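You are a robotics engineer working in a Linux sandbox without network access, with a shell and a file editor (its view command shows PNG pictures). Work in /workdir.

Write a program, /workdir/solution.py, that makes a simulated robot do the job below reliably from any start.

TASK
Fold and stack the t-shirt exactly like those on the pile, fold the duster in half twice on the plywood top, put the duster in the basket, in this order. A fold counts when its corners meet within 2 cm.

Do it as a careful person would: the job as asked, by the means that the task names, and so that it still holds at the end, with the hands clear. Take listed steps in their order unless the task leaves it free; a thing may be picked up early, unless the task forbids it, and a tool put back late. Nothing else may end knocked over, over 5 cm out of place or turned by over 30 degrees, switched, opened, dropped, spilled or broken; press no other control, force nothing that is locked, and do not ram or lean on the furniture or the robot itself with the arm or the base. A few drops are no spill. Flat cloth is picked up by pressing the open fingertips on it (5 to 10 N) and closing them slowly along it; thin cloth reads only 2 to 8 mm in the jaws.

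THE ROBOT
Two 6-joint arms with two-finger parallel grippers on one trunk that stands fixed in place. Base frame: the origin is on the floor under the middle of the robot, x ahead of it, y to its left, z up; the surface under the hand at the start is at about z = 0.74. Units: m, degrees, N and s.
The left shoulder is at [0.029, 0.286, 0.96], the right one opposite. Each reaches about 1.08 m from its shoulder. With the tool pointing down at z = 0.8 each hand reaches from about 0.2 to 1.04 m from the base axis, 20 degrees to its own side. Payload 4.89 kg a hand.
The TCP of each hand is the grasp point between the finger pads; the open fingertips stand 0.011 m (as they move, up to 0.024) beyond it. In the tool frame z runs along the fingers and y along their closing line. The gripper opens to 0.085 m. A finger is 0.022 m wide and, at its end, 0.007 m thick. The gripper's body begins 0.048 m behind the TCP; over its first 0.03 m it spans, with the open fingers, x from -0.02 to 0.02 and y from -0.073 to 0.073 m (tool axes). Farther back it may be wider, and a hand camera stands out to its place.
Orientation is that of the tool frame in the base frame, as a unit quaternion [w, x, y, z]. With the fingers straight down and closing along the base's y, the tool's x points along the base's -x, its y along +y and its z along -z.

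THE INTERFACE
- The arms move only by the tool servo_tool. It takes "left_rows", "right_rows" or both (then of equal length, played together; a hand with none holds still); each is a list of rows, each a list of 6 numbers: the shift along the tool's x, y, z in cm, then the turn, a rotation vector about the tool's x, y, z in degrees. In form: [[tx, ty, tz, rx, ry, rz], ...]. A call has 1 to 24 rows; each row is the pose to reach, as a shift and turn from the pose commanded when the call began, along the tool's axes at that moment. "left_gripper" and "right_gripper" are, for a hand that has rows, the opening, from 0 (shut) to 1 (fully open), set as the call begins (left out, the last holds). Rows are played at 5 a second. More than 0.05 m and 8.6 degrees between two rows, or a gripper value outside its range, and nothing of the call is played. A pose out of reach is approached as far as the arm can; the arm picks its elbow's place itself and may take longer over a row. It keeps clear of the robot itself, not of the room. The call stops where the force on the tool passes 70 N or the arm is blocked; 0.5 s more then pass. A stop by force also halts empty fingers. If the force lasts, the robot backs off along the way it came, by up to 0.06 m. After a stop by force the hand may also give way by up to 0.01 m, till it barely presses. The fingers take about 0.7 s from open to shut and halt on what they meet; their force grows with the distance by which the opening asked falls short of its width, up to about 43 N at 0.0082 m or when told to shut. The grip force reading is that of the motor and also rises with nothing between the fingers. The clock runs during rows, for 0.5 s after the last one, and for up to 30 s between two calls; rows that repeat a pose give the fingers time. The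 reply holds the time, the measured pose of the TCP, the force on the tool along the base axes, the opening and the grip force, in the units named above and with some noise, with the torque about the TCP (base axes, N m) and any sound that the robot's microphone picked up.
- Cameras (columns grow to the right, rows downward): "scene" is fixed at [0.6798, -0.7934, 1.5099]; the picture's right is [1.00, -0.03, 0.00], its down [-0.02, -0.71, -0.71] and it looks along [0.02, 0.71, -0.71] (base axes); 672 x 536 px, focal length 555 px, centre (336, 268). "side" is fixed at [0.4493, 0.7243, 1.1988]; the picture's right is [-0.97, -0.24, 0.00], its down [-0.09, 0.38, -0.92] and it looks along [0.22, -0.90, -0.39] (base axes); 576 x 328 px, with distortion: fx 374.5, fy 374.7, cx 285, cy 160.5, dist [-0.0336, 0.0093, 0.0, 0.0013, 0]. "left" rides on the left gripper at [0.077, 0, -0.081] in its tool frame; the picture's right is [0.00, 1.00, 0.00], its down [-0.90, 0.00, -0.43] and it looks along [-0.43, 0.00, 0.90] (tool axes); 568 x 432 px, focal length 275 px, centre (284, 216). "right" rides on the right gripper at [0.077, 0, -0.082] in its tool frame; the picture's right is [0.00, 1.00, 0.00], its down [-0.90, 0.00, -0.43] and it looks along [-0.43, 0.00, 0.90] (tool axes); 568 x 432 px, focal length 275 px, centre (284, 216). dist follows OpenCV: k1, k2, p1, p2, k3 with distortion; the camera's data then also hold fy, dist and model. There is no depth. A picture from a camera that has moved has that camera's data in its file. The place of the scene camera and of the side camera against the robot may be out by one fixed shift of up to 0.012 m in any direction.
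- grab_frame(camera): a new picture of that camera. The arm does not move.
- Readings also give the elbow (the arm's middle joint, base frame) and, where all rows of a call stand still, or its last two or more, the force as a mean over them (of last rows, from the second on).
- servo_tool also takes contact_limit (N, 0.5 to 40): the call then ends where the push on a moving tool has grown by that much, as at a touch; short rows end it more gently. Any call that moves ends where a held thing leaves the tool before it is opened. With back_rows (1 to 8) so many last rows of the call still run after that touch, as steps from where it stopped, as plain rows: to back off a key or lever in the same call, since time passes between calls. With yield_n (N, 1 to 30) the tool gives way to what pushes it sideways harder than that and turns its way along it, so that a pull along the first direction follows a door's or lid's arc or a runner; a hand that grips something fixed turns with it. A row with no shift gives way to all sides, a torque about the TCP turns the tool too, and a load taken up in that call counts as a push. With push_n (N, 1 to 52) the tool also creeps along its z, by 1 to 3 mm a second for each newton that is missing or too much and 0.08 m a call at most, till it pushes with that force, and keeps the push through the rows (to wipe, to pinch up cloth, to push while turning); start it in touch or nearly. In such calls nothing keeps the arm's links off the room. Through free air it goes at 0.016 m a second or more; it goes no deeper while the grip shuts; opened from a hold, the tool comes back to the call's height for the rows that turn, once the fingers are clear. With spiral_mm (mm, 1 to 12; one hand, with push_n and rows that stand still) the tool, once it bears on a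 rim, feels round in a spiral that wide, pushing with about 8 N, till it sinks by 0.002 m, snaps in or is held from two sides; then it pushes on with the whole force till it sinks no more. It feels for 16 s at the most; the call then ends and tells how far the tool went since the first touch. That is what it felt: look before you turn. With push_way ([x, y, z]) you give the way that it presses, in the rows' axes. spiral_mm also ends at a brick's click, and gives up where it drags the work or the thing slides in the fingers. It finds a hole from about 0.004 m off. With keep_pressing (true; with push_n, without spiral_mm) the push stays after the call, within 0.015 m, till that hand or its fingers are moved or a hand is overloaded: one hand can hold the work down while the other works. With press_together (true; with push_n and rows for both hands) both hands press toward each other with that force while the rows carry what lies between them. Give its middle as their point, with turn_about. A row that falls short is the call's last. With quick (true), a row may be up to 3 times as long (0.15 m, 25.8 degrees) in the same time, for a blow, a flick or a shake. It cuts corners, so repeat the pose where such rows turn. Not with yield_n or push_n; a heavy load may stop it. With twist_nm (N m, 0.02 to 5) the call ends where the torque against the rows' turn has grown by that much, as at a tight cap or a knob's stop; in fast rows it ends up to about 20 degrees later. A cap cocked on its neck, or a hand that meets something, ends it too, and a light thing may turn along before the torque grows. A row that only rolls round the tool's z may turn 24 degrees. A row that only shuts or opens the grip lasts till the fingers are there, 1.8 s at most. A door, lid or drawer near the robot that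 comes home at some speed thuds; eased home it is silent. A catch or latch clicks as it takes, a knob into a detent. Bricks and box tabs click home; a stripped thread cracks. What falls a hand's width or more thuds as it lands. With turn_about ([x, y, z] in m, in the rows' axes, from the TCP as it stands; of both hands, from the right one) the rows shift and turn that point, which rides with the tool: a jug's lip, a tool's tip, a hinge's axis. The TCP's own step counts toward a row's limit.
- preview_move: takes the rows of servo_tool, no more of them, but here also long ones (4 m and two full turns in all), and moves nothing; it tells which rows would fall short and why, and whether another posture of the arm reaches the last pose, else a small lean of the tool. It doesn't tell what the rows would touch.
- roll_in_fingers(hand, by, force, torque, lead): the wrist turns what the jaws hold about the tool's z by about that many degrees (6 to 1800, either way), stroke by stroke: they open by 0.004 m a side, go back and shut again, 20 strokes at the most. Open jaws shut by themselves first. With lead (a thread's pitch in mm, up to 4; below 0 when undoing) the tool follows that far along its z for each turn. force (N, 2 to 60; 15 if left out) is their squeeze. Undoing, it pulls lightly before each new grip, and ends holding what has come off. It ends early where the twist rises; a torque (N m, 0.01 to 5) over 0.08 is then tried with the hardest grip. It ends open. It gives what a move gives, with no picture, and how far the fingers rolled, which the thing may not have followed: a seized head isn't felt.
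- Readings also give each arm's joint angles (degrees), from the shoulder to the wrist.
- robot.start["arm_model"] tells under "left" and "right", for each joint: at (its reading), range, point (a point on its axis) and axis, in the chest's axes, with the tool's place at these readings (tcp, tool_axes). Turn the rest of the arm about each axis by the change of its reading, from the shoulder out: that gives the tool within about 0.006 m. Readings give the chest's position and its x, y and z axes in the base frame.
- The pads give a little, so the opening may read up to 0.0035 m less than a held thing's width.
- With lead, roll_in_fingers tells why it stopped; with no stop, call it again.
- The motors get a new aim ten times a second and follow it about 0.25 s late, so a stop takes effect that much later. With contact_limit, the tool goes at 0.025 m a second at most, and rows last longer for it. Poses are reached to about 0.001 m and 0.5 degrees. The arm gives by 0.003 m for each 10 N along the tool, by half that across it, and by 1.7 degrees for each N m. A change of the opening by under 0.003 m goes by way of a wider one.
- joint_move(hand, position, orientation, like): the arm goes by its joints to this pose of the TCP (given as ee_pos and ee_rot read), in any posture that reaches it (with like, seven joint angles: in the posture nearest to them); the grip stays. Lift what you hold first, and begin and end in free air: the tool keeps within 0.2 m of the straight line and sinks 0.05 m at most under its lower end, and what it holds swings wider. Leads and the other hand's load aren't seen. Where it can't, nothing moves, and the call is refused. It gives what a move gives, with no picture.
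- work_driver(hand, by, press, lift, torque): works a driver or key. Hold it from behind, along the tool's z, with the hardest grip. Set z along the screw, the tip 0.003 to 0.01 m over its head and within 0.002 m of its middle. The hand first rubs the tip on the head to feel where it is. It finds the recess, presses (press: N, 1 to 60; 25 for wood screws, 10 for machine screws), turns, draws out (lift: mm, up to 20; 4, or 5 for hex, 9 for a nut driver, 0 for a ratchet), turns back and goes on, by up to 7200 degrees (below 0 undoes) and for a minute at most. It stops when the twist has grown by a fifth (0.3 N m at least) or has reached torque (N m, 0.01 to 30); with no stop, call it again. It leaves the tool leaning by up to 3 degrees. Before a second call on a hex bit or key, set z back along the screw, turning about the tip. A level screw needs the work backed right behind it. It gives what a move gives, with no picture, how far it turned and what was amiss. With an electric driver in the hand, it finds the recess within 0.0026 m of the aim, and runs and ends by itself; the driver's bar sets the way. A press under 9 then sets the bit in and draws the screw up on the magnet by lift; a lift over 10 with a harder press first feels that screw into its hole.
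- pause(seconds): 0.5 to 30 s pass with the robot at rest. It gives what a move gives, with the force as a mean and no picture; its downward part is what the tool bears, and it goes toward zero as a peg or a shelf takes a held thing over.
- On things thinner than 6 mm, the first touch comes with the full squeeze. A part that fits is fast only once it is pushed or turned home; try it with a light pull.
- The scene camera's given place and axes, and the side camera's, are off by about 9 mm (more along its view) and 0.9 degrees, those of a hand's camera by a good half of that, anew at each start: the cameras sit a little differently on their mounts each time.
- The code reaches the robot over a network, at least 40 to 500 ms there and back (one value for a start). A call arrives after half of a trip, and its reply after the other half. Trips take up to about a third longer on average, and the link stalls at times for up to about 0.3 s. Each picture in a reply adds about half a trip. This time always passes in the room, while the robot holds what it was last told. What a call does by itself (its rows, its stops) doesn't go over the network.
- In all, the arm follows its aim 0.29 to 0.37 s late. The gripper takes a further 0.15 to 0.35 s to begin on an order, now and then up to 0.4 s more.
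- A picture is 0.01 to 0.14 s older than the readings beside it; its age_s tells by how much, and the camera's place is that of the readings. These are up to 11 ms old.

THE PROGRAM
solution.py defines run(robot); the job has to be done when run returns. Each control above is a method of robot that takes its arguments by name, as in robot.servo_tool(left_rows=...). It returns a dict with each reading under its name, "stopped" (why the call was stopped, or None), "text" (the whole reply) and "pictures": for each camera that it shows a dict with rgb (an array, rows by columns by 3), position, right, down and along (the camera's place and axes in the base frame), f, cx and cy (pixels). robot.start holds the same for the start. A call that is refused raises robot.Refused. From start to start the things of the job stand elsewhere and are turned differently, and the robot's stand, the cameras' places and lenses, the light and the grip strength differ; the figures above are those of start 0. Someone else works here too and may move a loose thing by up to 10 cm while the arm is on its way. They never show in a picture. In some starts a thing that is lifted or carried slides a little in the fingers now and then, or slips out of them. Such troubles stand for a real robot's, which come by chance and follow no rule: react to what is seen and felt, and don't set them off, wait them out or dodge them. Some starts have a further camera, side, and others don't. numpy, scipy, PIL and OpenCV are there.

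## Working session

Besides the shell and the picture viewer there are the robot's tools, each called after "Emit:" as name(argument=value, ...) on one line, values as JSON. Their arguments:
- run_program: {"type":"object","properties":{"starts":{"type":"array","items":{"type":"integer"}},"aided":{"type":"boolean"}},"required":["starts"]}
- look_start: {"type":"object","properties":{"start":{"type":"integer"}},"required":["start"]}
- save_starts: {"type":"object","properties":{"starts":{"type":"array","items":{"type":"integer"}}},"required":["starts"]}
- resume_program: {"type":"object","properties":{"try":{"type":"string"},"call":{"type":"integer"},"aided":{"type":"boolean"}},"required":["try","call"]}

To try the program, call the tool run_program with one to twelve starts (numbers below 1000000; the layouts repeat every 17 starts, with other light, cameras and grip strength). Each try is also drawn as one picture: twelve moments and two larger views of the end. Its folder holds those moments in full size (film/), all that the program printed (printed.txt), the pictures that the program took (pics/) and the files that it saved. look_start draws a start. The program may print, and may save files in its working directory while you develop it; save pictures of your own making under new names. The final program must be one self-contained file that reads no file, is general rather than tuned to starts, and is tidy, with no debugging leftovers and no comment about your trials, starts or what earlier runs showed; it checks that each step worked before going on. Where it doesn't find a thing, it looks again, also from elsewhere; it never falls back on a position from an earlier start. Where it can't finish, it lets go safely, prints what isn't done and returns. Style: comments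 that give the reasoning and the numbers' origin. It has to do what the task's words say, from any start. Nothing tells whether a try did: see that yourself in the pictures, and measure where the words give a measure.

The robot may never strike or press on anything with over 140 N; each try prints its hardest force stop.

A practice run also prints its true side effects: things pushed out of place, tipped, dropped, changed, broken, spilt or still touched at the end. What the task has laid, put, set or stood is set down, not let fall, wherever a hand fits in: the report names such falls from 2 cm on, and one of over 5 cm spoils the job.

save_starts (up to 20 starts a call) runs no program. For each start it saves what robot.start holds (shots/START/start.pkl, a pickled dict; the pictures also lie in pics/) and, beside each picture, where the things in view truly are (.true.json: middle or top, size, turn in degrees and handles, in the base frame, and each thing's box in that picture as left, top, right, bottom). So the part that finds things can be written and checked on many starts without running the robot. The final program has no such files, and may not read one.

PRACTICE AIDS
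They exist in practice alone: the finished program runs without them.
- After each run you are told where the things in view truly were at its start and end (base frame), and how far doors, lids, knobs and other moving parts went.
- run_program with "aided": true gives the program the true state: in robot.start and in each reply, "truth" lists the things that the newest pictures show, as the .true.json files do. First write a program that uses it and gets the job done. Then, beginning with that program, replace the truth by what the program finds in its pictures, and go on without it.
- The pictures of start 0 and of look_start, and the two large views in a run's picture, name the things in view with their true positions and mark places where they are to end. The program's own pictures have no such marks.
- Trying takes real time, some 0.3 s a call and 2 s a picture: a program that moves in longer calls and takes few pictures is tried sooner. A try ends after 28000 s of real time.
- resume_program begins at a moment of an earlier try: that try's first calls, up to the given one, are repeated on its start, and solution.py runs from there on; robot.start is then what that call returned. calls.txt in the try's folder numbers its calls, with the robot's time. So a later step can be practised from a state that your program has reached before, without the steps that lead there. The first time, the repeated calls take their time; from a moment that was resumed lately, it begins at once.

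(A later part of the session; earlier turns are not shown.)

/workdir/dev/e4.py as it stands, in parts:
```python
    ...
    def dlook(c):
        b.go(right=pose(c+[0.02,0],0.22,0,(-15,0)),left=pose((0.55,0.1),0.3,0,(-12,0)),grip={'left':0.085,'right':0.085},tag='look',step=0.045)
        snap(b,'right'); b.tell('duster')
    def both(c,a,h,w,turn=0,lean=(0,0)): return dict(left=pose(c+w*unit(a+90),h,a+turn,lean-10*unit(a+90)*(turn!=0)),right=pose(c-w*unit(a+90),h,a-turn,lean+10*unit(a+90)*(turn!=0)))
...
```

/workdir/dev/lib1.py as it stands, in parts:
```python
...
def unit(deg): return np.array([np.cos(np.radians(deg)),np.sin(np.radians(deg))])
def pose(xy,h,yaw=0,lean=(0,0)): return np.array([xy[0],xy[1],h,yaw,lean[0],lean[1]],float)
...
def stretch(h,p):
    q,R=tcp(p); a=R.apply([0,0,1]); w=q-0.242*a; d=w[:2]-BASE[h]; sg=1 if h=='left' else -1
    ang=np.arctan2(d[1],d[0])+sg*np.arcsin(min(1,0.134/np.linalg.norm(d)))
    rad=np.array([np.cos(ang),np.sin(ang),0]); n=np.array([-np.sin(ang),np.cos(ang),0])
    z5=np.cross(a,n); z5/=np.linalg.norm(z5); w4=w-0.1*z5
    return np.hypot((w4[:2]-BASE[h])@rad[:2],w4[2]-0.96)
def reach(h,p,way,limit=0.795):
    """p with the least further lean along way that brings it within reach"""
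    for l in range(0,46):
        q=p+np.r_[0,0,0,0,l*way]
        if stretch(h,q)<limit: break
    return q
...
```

```bash
cd /workdir; for s in 0 6 1 8; do echo == $s; grep -B1 '!!' runs/008_start$s/log.txt | cut -c1-200; tail -2 runs/008_start$s/log.txt | cut -c1-50; done
```

```text
== 0
#47 [156s t=151.4] look | l [0.822, 0.089, 0.987] e[-15, 8, 3] F[0.1, -0.2, 0.7] o0.0854 | r [0.548, -0.278, 1.062] e[-2, 2, -2] F[0.1, 0.3, -0.4] o0.0306
      !! left hand out of reach, approached as far as the arm can: row 13 (row 13: joint 3 at its end (1 is at the shoulder); short by 0.019 m and 1.0 degrees)
      !! off left [13.4, 66.5, 0.0, 6.7, 62.4, 87.4, 13.4]
      !! off left [13.4, 66.5, 0.0, 6.7, 62.4, 87.
   truth duster [0.831, 0.082, 0.745] [[0.684, 0.2
== 6
#23 [69s t=71.3] carry | l [0.732, -0.096, 1.076] e[32, 60, 82] F[-0.8, 0.7, 0.4] o0.0504 | r [0.729, -0.316, 1.076] e[29, 48, 82] F[0.0, -0.3, -0.1] o0.0504
      !! left hand out of reach, approached as far as the arm can: row 8 (row 8: joint 3 at its end (1 is at the shoulder); short by 0.01 m and 0.0 degrees)
      !! off left [28.5, 63.6, 0.0, 1.1, 65.0, 90.1, 27.6]
      !! off right [-2.5, 24.0, 0.0, 70.4, 94.4, 90.1, -2.0]
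--
#47 [138s t=131.6] look | l [0.816, 0.072, 0.982] e[-6, 4, -2] F[-0.3, 0.1, 0.3] o0.0853 | r [0.552, -0.278, 1.064] e[2, 3, -1] F[-0.2, 0.1, 1.3] o0.0301
      !! left hand out of reach, approached as far as the arm can: row 13 (row 13: joint 3 at its end (1 is at the shoulder); short by 0.009 m and 0.0 degrees)
      !! left hand out of reach, approached as far
   truth duster [0.816, 0.069, 0.745] [[0.688, -0.
== 1
#29 [93s t=90.5] carry | l [0.731, -0.095, 1.076] e[31, 61, 82] F[0.2, 0.2, -0.5] o0.0499 | r [0.728, -0.319, 1.072] e[28, 45, 78] F[-0.3, 0.2, 0.3] o0.0506
      !! left hand out of reach, approached as far as the arm can: row 9 (row 9: joint 3 at its end (1 is at the shoulder); short by 0.011 m and 0.0 degrees)
      !! off left [28.4, 62.3, 0.0, 3.7, 66.2, 90.0, 27.4]
      !! off right [-2.9, 23.7, 0.0, 71.3, 95.1, 89.9, -2.0]
#53 [160s t=153.5] look | l [0.804, 0.096, 0.981] 
   truth duster [0.802, 0.101, 0.745] [[0.668, -0.
== 8
#16 [49s t=53.0] lay | l [0.268, 0.149, 0.868] e[5, -1, 3] F[-0.7, 0.1, 0.7] o0.05 | r [0.263, 0.034, 0.866] e[0, -1, 0] F[0.4, -0.1, -0.4] o0.0504
      !! left hand out of reach, approached as far as the arm can: row 18 (row 18: the arm would meet the robot's body; short by 0.006 m and 0.0 degrees)
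--
#22 [66s t=68.9] lift | l [0.828, 0.164, 1.065] e[6, -2, -19] F[-0.3, 0.2, -0.1] o0.05 | r [0.827, -0.042, 1.056] e[-3, 0, -28] F[-0.5, -0.4, 0.5] o0.0501
      !! right hand out of reach, approached as far as the arm can: row 8 (row 8: joint 3 at its end (1 is at the shoulder); short by 0.012 m and 0.0 degrees)
      !! off left [8.8, 47.3, 0.0, 34.0, 81.0, 89.8, 10.7]
      !! off right [17.2, 64.7, 0.0, 1.9, 66.8, 90.1, 15.3]
#23 [70s t=71.8] carry | l [0.747, -0.077, 1.071] e[47, 79, 77] F[0.4, 0.3, -0.1] o0.05 | r [0.738, -0.315, 1.07] e[38, 49, 76] F[-0.3, 0.4, 0.3] o0.0501
      !! left hand out of reach, approached as far as the arm can: row 8 (row 8: joint 3 at its end (1 is at the shoulder); short by 0.029 m and 0.0 degrees)
      !! off left [26.8, 63.2, 0.0, 2.5, 65.8, 89.9, 27.3]
      !! off right [-2.4, 25.5, 0.0, 69.1, 94.5, 90.0, -3.1]
--
#47 [136s t=130.1] look | l [0.821, 0.084, 0.992] e[-37, 20, 9] F[-0.3, 0.6, 0.0] o0.085 | r [0.55, -0.28, 1.064] e[0, 0, 0] F[0.3, -0.5, 1.0] o0.0299
      !! left hand out of reach, approached as far as the arm can: row 12 (row 12: joint 3 at its end (1 is at the shoulder); short by 0.021 m and 1.0 degrees)
      !! off left [13.9, 68.4, 0.0, 2.0, 60.0, 87.7, 13.8]
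      !! off left [13.9, 68.4, 0.0, 2.0, 60.0, 87.
   truth duster [0.852, 0.065, 0.745] [[0.722, 0.2
```

```bash
cd /workdir && ls && ls dev runs && cat dev/lib1.py
```

```text
dev
pics
runs
shots
solution.py
start0
tmp
dev:
e1.py
e2.py
e3.py
e4.py
lib0.py
lib1.py
mont.py
ortho.py

runs:
002_start1
003_start0
004_start0
004_start1
004_start15
004_start16
004_start2
004_start3
004_start4
004_start5
004_start6
004_start7
004_start8
004_start9
005_start0
005_start1
005_start3
005_start6
006_start0
006_start1
006_start3
006_start6
007_start0
007_start1
007_start3
007_start6
008_start0
008_start1
008_start6
008_start8
import numpy as np, cv2, time, json
from scipy.spatial.transform import Rotation as Rot
TABLE=0.74
TIP=0.024
HANDS=('left','right')
DRY=False
def quatR(q): return Rot.from_quat([q[1],q[2],q[3],q[0]])
DOWN=quatR([0,0,1,0])
def unit(deg): return np.array([np.cos(np.radians(deg)),np.sin(np.radians(deg))])
def pose(xy,h,yaw=0,lean=(0,0)): return np.array([xy[0],xy[1],h,yaw,lean[0],lean[1]],float)
def tcp(p):
    R=Rot.from_rotvec([p[5],-p[4],0],degrees=True)*Rot.from_euler('z',p[3],degrees=True)*DOWN
    return np.array([p[0],p[1],TABLE+p[2]+(0.06 if DRY and p[2]<0.2 else 0)*(1-p[2]/0.2)])-TIP*R.apply([0,0,1]),R
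BASE={'left':np.array([0.06,0.42]),'right':np.array([0.06,-0.42])}
def stretch(h,p):
    q,R=tcp(p); a=R.apply([0,0,1]); w=q-0.242*a; d=w[:2]-BASE[h]; sg=1 if h=='left' else -1
    ang=np.arctan2(d[1],d[0])+sg*np.arcsin(min(1,0.134/np.linalg.norm(d)))
    rad=np.array([np.cos(ang),np.sin(ang),0]); n=np.array([-np.sin(ang),np.cos(ang),0])
    z5=np.cross(a,n); z5/=np.linalg.norm(z5); w4=w-0.1*z5
    return np.hypot((w4[:2]-BASE[h])@rad[:2],w4[2]-0.96)
def reach(h,p,way,limit=0.795):
    """p with the least further lean along way that brings it within reach"""
    for l in range(0,46):
        q=p+np.r_[0,0,0,0,l*way]
        if stretch(h,q)<limit: break
    return q
def to_pose(pos,R,yaw0):
    a=R.apply([0,0,1]); t=np.degrees(np.arccos(np.clip(-a[2],-1,1))); lean=t*a[:2]/max(1e-9,np.linalg.norm(a[:2]))
    x=(Rot.from_rotvec([lean[1],-lean[0],0],degrees=True).inv()*R*DOWN.inv()).apply([1,0,0])
    yaw=yaw0+(np.degrees(np.arctan2(x[1],x[0]))-yaw0+180)%360-180
    tip=pos+TIP*a
    return pose(tip,tip[2]-TABLE,yaw,lean)
class Bot:
    def __init__(s,robot):
        s.r=robot; s.last=robot.start; s.t0=time.time(); s.f=open('log.txt','w'); s.n=0
        s.cmd={h:(s.pos(h),s.rot(h)) for h in HANDS}
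        s.at={h:pose(s.pos(h),s.pos(h)[2]-TIP-TABLE) for h in HANDS}
        s.truth={t['name']:t for t in robot.start.get('truth',[])}
    def pos(s,h): return np.array(s.last[h+'_ee_pos'])
    def rot(s,h): return quatR(s.last[h+'_ee_rot'])
    def say(s,*a): print(*a,file=s.f,flush=True)
    def log(s,tag=''):
        L=s.last
        s.say(f"#{s.n} [{time.time()-s.t0:.0f}s t={L['t']:.1f}] {tag}",*[f"| {h[0]} {np.round(s.pos(h),3).tolist()} e{np.round(1000*(s.pos(h)-s.cmd[h][0])).astype(int).tolist()} F{L.get(h+'_mean force',L[h+'_ft_force'])} o{L[h+'_opening']}" for h in HANDS])
        for l in L['text'].split('\n'):
            if not l.startswith(('left_','right_','chest','t:','left joints','right joints')): s.say('      !!',l)
        for t in L.get('truth',[]): s.truth[t['name']]=t
    def tell(s,name):
        t=s.truth[name]; s.say('   truth',name,t['centre'],t['corners'],t['top_z'])
    def servo(s,**k):
        s.last=s.r.servo_tool(**k); s.n+=1; return s.last
    def play(s,paths,grip=None,tag='',**k):
        n=len(next(iter(paths.values()))); m=-(-n//24); size=-(-n//m); short=False
        for i in range(0,n,size):
            a=dict(k)
            for h,p in paths.items():
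                p0,R0=s.cmd[h]; inv=R0.inv(); rows=[tcp(q) for q in p[i:i+size]]
                a[h+'_rows']=[[*map(float,100*inv.apply(q-p0)),*map(float,(inv*R).as_rotvec(degrees=True))] for q,R in rows]
                s.cmd[h]=rows[-1]; s.at[h]=p[i:i+size][-1]
                if grip and h in grip: a[h+'_gripper']=min(1,grip[h]/0.085)
            s.servo(**a); s.log(tag)
            for h in paths:
                if np.linalg.norm(s.pos(h)-s.cmd[h][0])>0.015 and 'push_n' not in k:
                    s.say('      !! off',h,s.last[h+'_joint angles']); s.cmd[h]=(s.pos(h),s.rot(h)); s.at[h]=to_pose(s.pos(h),s.rot(h),s.at[h][3]); short=True
            if short: break
        return s.last
    def go(s,step=0.04,turn=7.5,grip=None,hold=0,ease=True,tag='',opts={},**goals):
        W={h:np.vstack([s.at[h],g]) for h,g in goals.items()}
        seg=np.zeros(len(next(iter(W.values())))-1)
        for w in W.values():
            T=[tcp(p) for p in w]
            d=np.array([np.linalg.norm(T[i+1][0]-T[i][0]) for i in range(len(T)-1)])
            seg=np.maximum(seg,np.maximum(d/step,np.linalg.norm(np.diff(w[:,3:],axis=0),axis=1)/turn))
        c=np.r_[0,np.cumsum(seg+1e-6)]
        n=int(np.ceil(c[-1]+(1 if ease else 0))); wts=np.ones(n)
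        if ease and n>2: wts[[0,-1]]=0.5
        t=np.r_[np.cumsum(wts)/wts.sum(),np.ones(hold)]*c[-1]
        return s.play({h:np.stack([np.interp(t,c,w[:,j]) for j in range(6)],1) for h,w in W.items()},grip,tag,**opts)
    def sync(s,hands):
        for h in hands: s.cmd[h]=(s.pos(h),s.cmd[h][1])
    def pic(s,*cs):
        for c in cs:
            r=s.r.grab_frame(camera=c); s.n+=1
            for t in r.get('truth',[]): s.truth[t['name']]=t
        return r['pictures'][c]
    def pinch(s,width=0.04,steps=(0,),force=7,base=0,**spots):
        s.go(grip={h:width for h in spots},tag='over',**{h:[pose(p,max(0.12,base+0.08),p[3],p[4:]),pose(p,base+0.012+0.011*np.sin(np.radians(np.hypot(*p[4:]))),p[3],p[4:])] for h,p in spots.items()},hold=2)
        if DRY: s.say('      joints',[s.last[h+'_joint angles'] for h in spots]); return
        s.sync(spots)
        low={h:pose(p,s.at[h][2]-0.007,p[3],p[4:]) for h,p in spots.items()}
        s.play({h:[low[h]] for h in spots},tag='press',push_n=force)
        for w in steps:
            s.servo(push_n=force,**{h+'_rows':[[0]*6]*2 for h in spots},**{h+'_gripper':w/0.085 for h in spots}); s.log('close')
        for h in spots:
            z=s.cmd[h][1].apply([0,0,1]); F=-np.dot(s.last[h+'_ft_force'],z)
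            s.cmd[h]=(s.cmd[h][0]+z*((s.pos(h)-s.cmd[h][0])@z+0.0003*F),s.cmd[h][1])
    def release(s,hands,width=0.03,back=(0,0)):
        s.go(grip={h:width for h in hands},step=0.02,tag='open',hold=2,ease=False,**{h:s.at[h] for h in hands})
        def up(h,z):
            p=s.at[h]+[0,0,z,0,0,0]; d=p[:2]-BASE[h]; return reach(h,p,d/np.linalg.norm(d),0.805)
        s.go(step=0.035,tag='up',**{h:[up(h,0.04),up(h,0.12)] for h in hands})
```

```bash
cd /workdir && cat dev/e4.py && cat dev/mont.py dev/ortho.py
```

```text
HALF=0.137
def shirt_truth(b):
    C=np.array(b.truth['orange t-shirt']['corners'])[:,:2]
    i=min(range(4),key=lambda i:abs(np.linalg.norm(C[i]-C[(i+1)%4])-0.498))
    a,c=C[i],C[(i+1)%4]; hem=(a+c)/2; t=(c-a)/np.linalg.norm(c-a); u=np.array([-t[1],t[0]])
    if u@(C.mean(0)-hem)<0: u=-u
    return hem+0.35*u,u
def heading(v): return np.degrees(np.arctan2(v[1],v[0]))
def seq(L): return {h:[l[h] for l in L] for h in L[0]}
def snap(b,*c):
    if not DRY: b.pic(*c)
def look(b):
    b.go(right=pose((0.58,-0.45),0.48,0,(-15,0)),left=pose((0.5,0.1),0.45,0,(-12,0)),grip={'left':0.085,'right':0.085},tag='look',step=0.045)
    snap(b,'right'); b.tell('orange t-shirt')
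def ridge(c,a,collar,off,spread=0):
    u=unit(a); n=unit(a-90); e=(0.298,0.33) if collar>0 else (0.33,0.298)
    return {'left':c+off*n+(e[0]+spread/2)*u,'right':c+off*n-(e[1]+spread/2)*u}
def fold_under(b,c0,a0,c1,a1,collar,side,lift,path,P):
    Q=ridge(c0,a0,collar,side*HALF)
    b.pinch(steps=P['steps'],left=reach('left',pose(Q['left'],0,a0),-unit(a0)),right=pose(Q['right'],0,a0-180))
    def at(f,inward,h,t=0):
        a=a0+(a1-a0)*f; Q=ridge(c0+(c1-c0)*f,a,collar,side*(HALF-inward),P['spread']); tv=-side*t*unit(a-90)
        return dict(left=reach('left',pose(Q['left'],h,a,tv),-unit(a)),right=pose(Q['right'],h,a-180,tv))
    b.go(step=0.035,tag='lift',**seq([at(*l) for l in lift]))
    b.go(step=0.03,tag='lay',**seq([at(1,i,h,P['tilt']*(k+1)/len(path)) for k,(i,h) in enumerate(path)]))
    b.release(HANDS)
def pair(c,phi,h,w,vee,lean=(0,0),flip=0):
    """left hand at c+w*unit(phi), right opposite; both lean inward"""
    t=unit(phi)
    return dict(left=reach('left',pose(c+w*t,h,phi-90+flip,np.array(lean)-vee[0]*t),unit(phi+90) if phi>120 else unit(phi-90)),right=pose(c-w*t,h,phi-90+flip,np.array(lean)+vee[1]*t))
def to_pile(b,P,phi,end_x,end_h=0.062,tilt=0):
    w=P['v']+P['sp3']/2; V=P['vee']
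    b.go(step=0.035,turn=6,tag='carry',**seq([pair(np.array([0.6,-0.1]),(phi+90)/2,0.42,w,V),pair(np.array([0.63,0.093]),90,0.40,w,V)]))
    snap(b,'side','scene')
    b.go(step=0.03,tag='lay',**seq([pair(np.array([x,0.093]),90,h,w,V,(t,0)) for x,h,t in [(0.62,0.37,0),(0.36,0.125,tilt/2),(end_x,end_h,tilt)]]))
def unpinch(b,hands,width,force=3):
    if DRY: return b.release(hands)
    b.servo(push_n=force,**{h+'_rows':[[0]*6] for h in hands}); b.log('press')
    b.servo(**{h+'_rows':[[0,0,0.05,0,0,0]]*2 for h in hands},**{h+'_gripper':width/0.085 for h in hands}); b.log('spread')
    b.sync(hands); b.go(step=0.035,tag='up',**{h:[b.at[h]+[0,0,0.04,0,0,0],b.at[h]+[0,0,0.12,0,0,0]] for h in hands})
def shirt(b,P):
    c0,u=shirt_truth(b); collar=1 if u[1]>0 else -1; a0=heading(u*collar)
    c1,a1=np.array([0.48,-0.445]),77
    fold_under(b,c0,a0,c1,a1,collar,-1,[(0,0.005,0.04),(0.3,0.1,0.2),(0.7,0.22,0.30),(1,0.29,0.26)],[(0.14,0.12),(0.015,0.012)],P)
    look(b)
    fold_under(b,c1,a1,c1,a1,collar,1,[(0,0.008,0.04),(0,0.06,0.13),(0,0.15,0.21),(0,0.245,0.243)],[(0.12,0.105),(P['end2'],0.014)],P)
    look(b)
    u=unit(a1); phi=a1+90; V=P['vee']; w=P['v']+P['sp3']/2
    b.pinch(steps=P['steps'],width=0.05,**pair(c1,phi,0,P['v'],V))
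    if collar>0:
        b.go(step=0.04,tag='lift',**seq([pair(c1,phi,0.03,w,V),pair(c1+0.02*u,phi,0.2,w,V),pair(c1+0.06*u,phi,0.40,w,V)]))
        snap(b,'side','scene')
        to_pile(b,P,phi,0.268,tilt=P['tilt3']); b.release(HANDS,0.035)
    else:
        b.go(step=0.04,tag='lift',**seq([pair(c1,phi,0.03,w,V),pair(c1,phi,0.2,w,V),pair(c1,phi,0.34,w,V)]))
        snap(b,'side','scene')
        e=c1+0.35*u
        b.go(step=0.03,tag='lay',**seq([pair(c1+0.02*u,phi,0.31,w,V),pair(c1+0.25*u,phi+3,0.09,w,V,-10*u),pair(e,phi+6,0.02,w,V,-20*u)]))
        b.release(HANDS,0.035); look(b)
        phi=phi+6-180; c=e-0.03*unit(phi+90)
        b.pinch(steps=P['steps'],width=0.06,base=0.02,**pair(c,phi,0,P['v'],V))
        u=unit(phi+90)
        b.go(step=0.04,tag='lift',**seq([pair(c,phi,0.04,w,V),pair(c-0.05*u,phi,0.25,w,V),pair(c-0.02*u,phi,0.40,w,V)]))
        snap(b,'side','scene')
        to_pile(b,P,phi,0.30); unpinch(b,HANDS,0.06)
    look(b); snap(b,'left','side')
def duster(b,P):
    def frame():
        C=np.array(b.truth['duster']['corners'])[:,:2]; c=C.mean(0)
        e=max([C[1]-C[0],C[2]-C[1],C[3]-C[2],C[0]-C[3]],key=lambda v:v[0]/np.linalg.norm(v))
        return c,heading(e)
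    def dlook(c):
        b.go(right=pose(c+[0.02,0],0.22,0,(-15,0)),left=pose((0.55,0.1),0.3,0,(-12,0)),grip={'left':0.085,'right':0.085},tag='look',step=0.045)
        snap(b,'right'); b.tell('duster')
    def both(c,a,h,w,turn=0,lean=(0,0)): return dict(left=pose(c+w*unit(a+90),h,a+turn,lean-10*unit(a+90)*(turn!=0)),right=pose(c-w*unit(a+90),h,a-turn,lean+10*unit(a+90)*(turn!=0)))
    c,a=frame(); u=unit(a); T=P['d1turn']; w=0.10 if T==0 else 0.118; e=0.107 if T==0 else 0.083
    b.go(tag='to',**both(c-e*u,a,0.25,w,T))
    b.pinch(steps=P['dsteps'],base=0.004,width=0.05,**both(c-e*u,a,0,w,T))
    w+=P['d1spread']
    b.go(tag='lift',step=0.035,**seq([both(c-e*u,a,0.05,w,T),both(c-0.03*u,a,0.2,w,T),both(c-0.03*u,a,0.32,w,T)]))
    snap(b,'scene','side')
    y=-0.26
    b.go(tag='carry',step=0.04,**seq([both(np.array([0.72,y]),0,0.31,w,T),both(np.array([0.70,y]),0,0.23,w,T)]))
    b.go(tag='lay',step=0.025,**seq([both(np.array([0.50,y]),0,0.05,w,T),both(np.array([0.44,y]),0,0.008,w,T)]))
    unpinch(b,HANDS,0.055); dlook(np.array([0.55,y]))
    c,a=frame()
    if DRY: c,a=np.array([0.55,y]),0
    u=unit(a); w=0.115
    b.go(tag='to',**both(c,a,0.2,w,90))
    b.pinch(steps=P['dsteps'],width=P['dw'],**both(c,a,0,w,90)); w+=0.003
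    b.go(tag='lift',step=0.03,**seq([both(c+0.02*u,a,0.05,w,90),both(c+0.07*u,a,0.105,w,90),both(c+0.12*u,a,0.118,w,90)]))
    snap(b,'side','right')
    b.go(tag='lay',step=0.02,**seq([both(c+0.05*u,a,0.05,w,90,P['dtilt']/2*u),both(c-0.005*u,a,0.012,w,90,P['dtilt']*u)]))
    b.release(HANDS,0.025); dlook(c+0.06*u)
    c,a=frame()
    if DRY: c,a=np.array([0.61,y]),0
    n=unit(a+90)
    b.pinch(steps=P['dsteps'],width=P['dw']+0.005,right=pose(c,0,a))
    b.go(tag='lift',step=0.03,right=[pose(c+0.02*n,0.05,a),pose(c+0.08*n,0.12,a),pose(c+0.135*n,0.137,a)])
    snap(b,'side','right','scene')
    b.go(tag='lay',step=0.02,right=[pose(c+0.055*n,0.055,a,P['dtilt']/2*n),pose(c-0.005*n,0.015,a,P['dtilt']*n)])
    b.release(['right'],0.03); dlook(c+0.07*n)
    c,a=frame()
    if DRY: c,a=np.array([0.61,y+0.07]),0
    n=unit(a+90); k=np.array(b.truth['wash basket']['top'][:2])
    if P['d4']=='crease': g=c-0.035*n; yaw=a
    elif P['d4']=='mid': g=c; yaw=a
    elif P['d4']=='cross': g=c; yaw=a-90
    else: g=c-0.045*n; yaw=a-90
    b.pinch(steps=P['dsteps'],width=0.055,base=0.02,right=pose(g,0,yaw))
    b.go(tag='lift',step=0.03,right=pose(g,0.18,yaw),left=pose((0.45,0.3),0.3,0))
    snap(b,'side','right','scene')
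    k=k+[-0.03,0]
    if P['d4'] in('mid','cross'): W=[pose(k,0.18,yaw),pose(k,0.018,yaw)]
    else: W=[pose(k+0.06*n,0.18,yaw),pose(k+0.05*n,0.11,yaw),pose(k-0.045*n,0.018,yaw)]
    b.go(tag='carry',step=0.03,right=[reach('right',p,unit(30)) for p in W])
    unpinch(b,['right'],0.06)
    b.go(right=pose((0.55,-0.28),0.3,0),tag='off'); b.go(left=pose(k+[0.03,0],0.22,0,(-12,0)),grip={'left':0.085},tag='look')
    snap(b,'left','side'); b.tell('duster')
def run(robot):
    b=Bot(robot); c=robot.start['truth']; c=[t for t in c if t['name']=='wash basket'][0]['top'][0]
    P=dict(steps=(0.02,0),spread=0.02,tilt=25,end2=0.008,v=0.075,vee=(12,15),sp3=0.008,tilt3=12,dsteps=(0.025,0),d1turn=0,d1spread=0.004,dw=0.045,dtilt=25,d4='mid')
    if c==0.817: P.update(v=0.06,vee=(15,18),d4='crease')      # 6
    if c==0.832: P.update(v=0.08,d1turn=90,tilt=30,d4='cross',spread=0.025,dtilt=0)      # 0
    if c==0.802: P.update(d4='creasecross',dw=0.05)      # 1
    if c==0.853: P.update(v=0.045,vee=(20,22),end2=0.0,dsteps=(0,))      # 8
    shirt(b,P); duster(b,P)
import sys,cv2,numpy as np,glob,os
def mont(files,out,cols=3,w=568,h=432):
    ims=[]
    for f in files:
        im=cv2.imread(f); s=min(w/im.shape[1],h/im.shape[0]); im=cv2.resize(im,None,fx=s,fy=s,interpolation=cv2.INTER_AREA if s<1 else cv2.INTER_CUBIC)
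        c=np.zeros((h,w,3),np.uint8); c[:im.shape[0],:im.shape[1]]=im[:h,:w]
        cv2.putText(c,os.path.basename(f)[:-4],(5,18),0,0.6,(0,255,255),2); ims.append(c)
    while len(ims)%cols: ims.append(np.zeros_like(ims[0]))
    cv2.imwrite(out,np.vstack([np.hstack(ims[i:i+cols]) for i in range(0,len(ims),cols)]))
if __name__=='__main__':
    a=sys.argv[1:]; cols=3;w=568
    while a[0].startswith('-'):
        if a[0]=='-c': cols=int(a[1])
        if a[0]=='-w': w=int(a[1])
        a=a[2:]
    mont(a,'/workdir/tmp/m.png',cols,w,int(w*0.76))
import json,cv2,numpy as np,sys
def load(f):
    c=json.load(open(f[:-4]+'.json')); c['rgb']=cv2.imread(f)[...,::-1].copy(); return c
def project(c,P):
    d=np.asarray(P)-np.array(c['position']); z=d@np.array(c['along'])
    x=d@np.array(c['right'])/z; y=d@np.array(c['down'])/z
    if 'dist' in c:
        k1,k2,p1,p2,k3=c['dist']; r=x*x+y*y; g=1+k1*r+k2*r*r+k3*r**3
        x,y=x*g+2*p1*x*y+p2*(r+2*x*x),y*g+p1*(r+2*y*y)+2*p2*x*y
    return np.stack([c['cx']+c['f']*x,c['cy']+c.get('fy',c['f'])*y],-1),z
def ortho(c,z=0.742,box=(0.15,1.1,-1.0,0.35),res=0.001,grid=True):
    xs=np.arange(box[0],box[1],res); ys=np.arange(box[2],box[3],res)
    Y,X=np.meshgrid(ys,xs); uv,d=project(c,np.stack([X,Y,np.full_like(X,z)],-1)); uv[d<0]=-9
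    im=cv2.remap(c['rgb'],uv[...,0].astype('f4')-.5,uv[...,1].astype('f4')-.5,cv2.INTER_CUBIC)[...,::-1].copy()
    if grid:
        for x in np.arange(np.ceil(box[0]*10)/10,box[1],0.1):
            for y in np.arange(np.ceil(box[2]*10)/10,box[3],0.1):
                cv2.drawMarker(im,(round((y-box[2])/res),round((x-box[0])/res)),(0,255,0),cv2.MARKER_CROSS,7)
            cv2.putText(im,f'{x:.1f}',(0,round((x-box[0])/res)),0,0.45,(0,255,255))
        for y in np.arange(np.ceil(box[2]*10)/10,box[3],0.1): cv2.putText(im,f'{y:.1f}',(round((y-box[2])/res)-12,12),0,0.45,(0,255,255))
    return im
if __name__=='__main__':
    cv2.imwrite('/workdir/tmp/o.png',ortho(load(sys.argv[1]),float(sys.argv[2]) if len(sys.argv)>2 else 0.742))
```

View /workdir/start0/pics/000_scene.png

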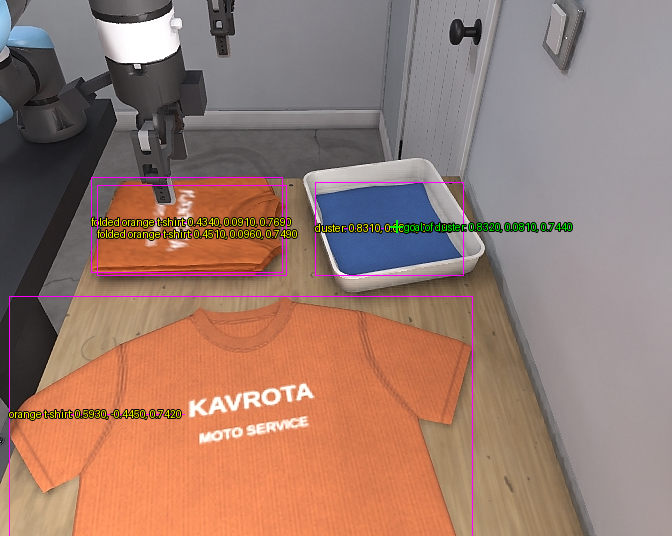

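```bash
cd /workdir && ls runs/007_start6 runs/007_start6/pics runs/007_start6/film && cat runs/007_start6/log.txt | cut -c1-220 | head -80
```

```text
runs/007_start6:
calls.txt
film
film.png
log.txt
pics
printed.txt
solution.py

runs/007_start6/film:
00_0s.png
01_14s.png
02_21s.png
03_27s.png
04_41s.png
05_57s.png
06_57s.png
07_69s.png
08_78s.png
09_83s.png
10_92s.png
11_93s.png

runs/007_start6/pics:
000_left.json
000_left.png
000_right.json
000_right.png
000_scene.json
000_scene.png
000_side.json
000_side.png
008_right.json
008_right.png
009_side.json
009_side.png
011_right.json
011_right.png
017_right.json
017_right.png
018_scene.json
018_scene.png
026_right.json
026_right.png
027_side.json
027_side.png
030_right.json
030_right.png
035_right.json
035_right.png
036_scene.json
036_scene.png
044_scene.json
044_scene.png
045_side.json
045_side.png
048_scene.json
048_scene.png
049_side.json
049_side.png
052_side.json
052_side.png
057_right.json
057_right.png
058_scene.json
058_scene.png
059_left.json
059_left.png
060_side.json
060_side.png
lean 0.0
#1 [5s t=4.8] over | l [0.486, -0.154, 0.776] e[-1, -1, 0] F[0.1, -0.11, -0.21] o0.04 | r [0.433, -0.779, 0.778] e[0, 0, 2] F[-0.15, -0.01, -0.44] o0.04
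#2 [12s t=5.8] press | l [0.487, -0.153, 0.766] e[0, 0, -3] F[-0.6, -0.3, 1.0] o0.04 | r [0.433, -0.778, 0.766] e[0, 1, -3] F[0.3, -0.1, 0.6] o0.04
#3 [67s t=8.2] close | l [0.487, -0.154, 0.766] e[0, 0, -3] F[0.97, -0.26, 7.05] o0.0197 | r [0.434, -0.779, 0.766] e[1, 0, -3] F[-0.46, -0.58, 7.25] o0.0191
#4 [121s t=10.3] close | l [0.487, -0.154, 0.766] e[0, 0, -3] F[-0.17, -0.29, 6.84] o0.0036 | r [0.434, -0.778, 0.767] e[1, 0, -2] F[-0.44, 1.12, 6.97] o0.0037
#5 [216s t=14.1] lift | l [0.697, -0.178, 1.023] e[0, 1, 0] F[-0.33, -2.95, -0.66] o0.0036 | r [0.538, -0.811, 1.022] e[-1, 2, -2] F[0.96, 2.33, -0.69] o0.0037
#8 [326s t=18.7] lay | l [0.419, -0.114, 0.773] e[0, 1, -1] F[-0.3, -2.0, -0.3] o0.0033 | r [0.262, -0.743, 0.774] e[0, 1, 0] F[1.8, 1.7, -0.1] o0.0037
#10 [374s t=20.9] open | l [0.419, -0.114, 0.772] e[0, 1, -1] F[-0.15, -0.51, 0.09] o0.0306 | r [0.263, -0.743, 0.774] e[0, 1, 0] F[0.34, 0.61, -0.04] o0.0304
#11 [393s t=22.7] up | l [0.419, -0.113, 0.893] e[-1, 2, -1] F[0.7, -0.5, 0.4] o0.0306 | r [0.263, -0.742, 0.893] e[1, 1, -1] F[-0.4, -0.8, 0.3] o0.0304
#12 [396s t=26.8] look | l [0.557, 0.1, 1.232] e[2, 0, -1] F[0.3, 1.3, -0.4] o0.0853 | r [0.627, -0.448, 1.263] e[1, 2, 0] F[0.2, -0.9, -0.1] o0.0852
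   truth orange t-shirt [0.518, -0.437, 0.744] [[0.258, -0.75, 0.747], [0.628, -0.84, 0.742], [0.873, -0.342, 0.742], [0.412, -0.107, 0.748]] 0.76
lean 0.0
#15 [407s t=32.1] over | l [0.672, -0.188, 0.775] e[0, 0, -1] F[-0.08, 0.19, -0.33] o0.0403 | r [0.521, -0.797, 0.776] e[0, 1, 0] F[0.23, 0.01, -0.06] o0.0405
#16 [415s t=33.0] press | l [0.671, -0.188, 0.767] e[-1, 0, -2] F[0.3, -0.1, 0.4] o0.0403 | r [0.521, -0.798, 0.766] e[1, 0, -3] F[-0.1, -0.2, 0.3] o0.0405
#17 [452s t=35.2] close | l [0.672, -0.189, 0.766] e[-1, -1, -3] F[-1.33, -0.9, 7.36] o0.0194 | r [0.521, -0.798, 0.767] e[1, -1, -2] F[-0.27, 0.51, 7.26] o0.0197
#18 [632s t=41.1] close | l [0.672, -0.189, 0.767] e[0, -1, -2] F[-1.36, -1.26, 7.27] o0.0041 | r [0.521, -0.798, 0.767] e[1, -1, -2] F[-0.45, 1.38, 6.83] o0.0042
#19 [748s t=44.7] lift | l [0.435, -0.118, 1.002] e[-2, 1, -2] F[-0.73, -2.36, -0.64] o0.0041 | r [0.28, -0.748, 1.003] e[0, 0, -1] F[0.12, 2.66, -0.51] o0.0042
#22 [864s t=49.0] lay | l [0.668, -0.168, 0.771] e[0, 0, -3] F[-0.5, -2.3, -0.3] o0.0037 | r [0.511, -0.805, 0.774] e[0, 0, -2] F[-0.3, 2.2, 0.0] o0.0037
#24 [915s t=51.4] open | l [0.668, -0.167, 0.772] e[0, 1, -2] F[-0.04, -0.2, 0.74] o0.0297 | r [0.51, -0.805, 0.774] e[0, 0, -1] F[-0.11, 0.61, 0.13] o0.0297
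#25 [938s t=53.2] up | l [0.667, -0.168, 0.892] e[-1, -1, -2] F[-0.1, 0.5, 0.7] o0.0297 | r [0.512, -0.805, 0.895] e[1, 0, -1] F[-0.1, 0.0, -0.6] o0.0297
#26 [941s t=57.0] look | l [0.554, 0.1, 1.231] e[-1, 0, -3] F[-0.1, 0.3, 0.3] o0.0853 | r [0.628, -0.449, 1.262] e[1, 1, -2] F[0.3, 0.8, 0.3] o0.0852
   truth orange t-shirt [0.476, -0.433, 0.747] [[0.259, -0.752, 0.748], [0.515, -0.815, 0.754], [0.682, -0.185, 0.743], [0.419, -0.115, 0.751]] 0.768
#29 [961s t=62.9] over | l [0.372, -0.421, 0.773] e[-1, -1, -3] F[-0.29, -0.08, -0.29] o0.04 | r [0.576, -0.471, 0.778] e[1, 1, -1] F[0.26, 0.18, -0.54] o0.0407
#30 [977s t=63.9] press | l [0.373, -0.421, 0.767] e[0, 0, -2] F[-1.6, -0.1, 3.1] o0.0404 | r [0.574, -0.47, 0.769] e[0, 1, -2] F[0.0, -0.3, 1.5] o0.0407
#31 [1026s t=66.4] close | l [0.374, -0.421, 0.768] e[1, 0, -1] F[1.2, -0.87, 7.79] o0.0192 | r [0.574, -0.47, 0.77] e[-1, 1, -1] F[-0.48, 0.24, 8.88] o0.0195
#32 [1076s t=68.6] close | l [0.374, -0.421, 0.769] e[1, 0, 0] F[0.64, 0.67, 6.72] o0.0081 | r [0.574, -0.471, 0.77] e[-1, 0, -1] F[-0.86, -0.02, 7.63] o0.0048
#33 [1150s t=72.2] lift | l [0.386, -0.354, 1.16] e[0, 0, -3] F[-0.01, 0.0, -0.61] o0.0072 | r [0.592, -0.414, 1.16] e[-1, 0, -2] F[-0.52, 0.48, 0.06] o0.0046
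#36 [1265s t=77.6] carry | l [0.636, 0.197, 1.164] e[1, -1, 0] F[0.2, 0.16, -0.85] o0.0059 | r [0.634, -0.017, 1.16] e[-1, 0, -2] F[0.07, 0.48, -0.67] o0.0046
#39 [1388s t=83.3] lay | l [0.278, 0.198, 0.818] e[3, 0, -1] F[3.3, 0.2, 5.0] o0.0071 | r [0.274, -0.017, 0.816] e[-1, 0, -1] F[2.4, 0.8, 4.0] o0.0049
#41 [1458s t=86.1] open | l [0.278, 0.198, 0.819] e[3, 0, 0] F[0.21, 0.28, 0.64] o0.0298 | r [0.275, -0.017, 0.817] e[0, 0, 0] F[0.29, 0.27, 0.68] o0.0295
#42 [1477s t=87.9] up | l [0.275, 0.197, 0.936] e[0, -1, -3] F[-0.3, 0.2, -1.1] o0.0298 | r [0.274, -0.018, 0.937] e[-2, -1, -1] F[-0.9, -0.6, 0.0] o0.0295
#43 [1480s t=91.9] look | l [0.556, 0.1, 1.232] e[1, 0, -1] F[0.0, 0.6, 0.5] o0.085 | r [0.625, -0.448, 1.262] e[-1, 2, -1] F[-0.6, 0.2, -0.3] o0.0851
   truth orange t-shirt [0.423, 0.096, 0.791] [[0.275, 0.229, 0.797], [0.271, -0.042, 0.801], [0.586, -0.046, 0.785], [0.601, 0.25, 0.772]] 0.822
```

```bash
cd /workdir && python3 - <<'E'
s=open('dev/e4.py').read()
s=s.replace("""return dict(left=pose(c+w*unit(a+90),h,a+turn,lean-10*unit(a+90)*(turn!=0)),right=pose(c-w*unit(a+90),h,a-turn,lean+10*unit(a+90)*(turn!=0)))""",
"""return dict(left=reach('left',pose(c+w*unit(a+90),h,a+turn,lean-10*unit(a+90)*(turn!=0)),unit(a)),right=reach('right',pose(c-w*unit(a+90),h,a-turn,lean+10*unit(a+90)*(turn!=0)),unit(a)))""")
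s=s.replace("both(c-0.03*u,a,0.2,w,T),both(c-0.03*u,a,0.32,w,T)","both(c-0.06*u,a,0.2,w,T),both(c-0.08*u,a,0.32,w,T)")
s=s.replace("""    y=-0.26
""","""    y=-0.25
""")
s=s.replace("both(np.array([0.72,y]),0,0.31,w,T),both(np.array([0.70,y]),0,0.23,w,T)","both(np.array([0.67,y]),0,0.31,w,T),both(np.array([0.65,y]),0,0.225,w,T)")
s=s.replace("both(np.array([0.50,y]),0,0.05,w,T),both(np.array([0.44,y]),0,0.008,w,T)","both(np.array([0.46,y]),0,0.05,w,T),both(np.array([0.40,y]),0,0.008,w,T)")
s=s.replace("dlook(np.array([0.55,y]))","dlook(np.array([0.51,y]))").replace("c,a=np.array([0.55,y]),0","c,a=np.array([0.51,y]),0").replace("np.array([0.61,y","np.array([0.57,y")
s=s.replace("left=pose(k+[0.03,0],0.22,0,(-12,0))","left=pose((0.74,k[1]),0.25,0,(0,0))")
s=s.replace("P.update(v=0.045,vee=(20,22),end2=0.0,dsteps=(0,))","P.update(v=0.045,vee=(20,22),end2=0.0,dsteps=(0,),tilt3=4)")
open('dev/e4.py','w').write(s)
E
python3 - <<'E'
import sys; sys.path.insert(0,'/workdir/dev')
from lib1 import *
for h,p in [('left',pose((0.67,-0.15),0.31)),('left',pose((0.65,-0.15),0.225)),('right',pose((0.773,-0.04),0.32)),('left',pose((0.74,0.1),0.25)),('right',pose((0.82,0.1),0.18)),('left',pose((0.63,-0.135),0.118,0,(0,-10)))]:
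    print(h,p,round(stretch(h,p),3),reach(h,p,unit(0))[4:])
E
cat dev/lib1.py dev/e4.py > solution.py
```

```text
left [ 0.67 -0.15  0.31  0.    0.    0.  ] 0.807 [4. 0.]
left [ 0.65  -0.15   0.225  0.     0.     0.   ] 0.759 [0. 0.]
right [ 0.773 -0.04   0.32   0.     0.     0.   ] 0.787 [0. 0.]
left [0.74 0.1  0.25 0.   0.   0.  ] 0.705 [0. 0.]
right [0.82 0.1  0.18 0.   0.   0.  ] 0.842 [12.  0.]
left [  0.63   -0.135   0.118   0.      0.    -10.   ] 0.67 [  0. -10.]
```

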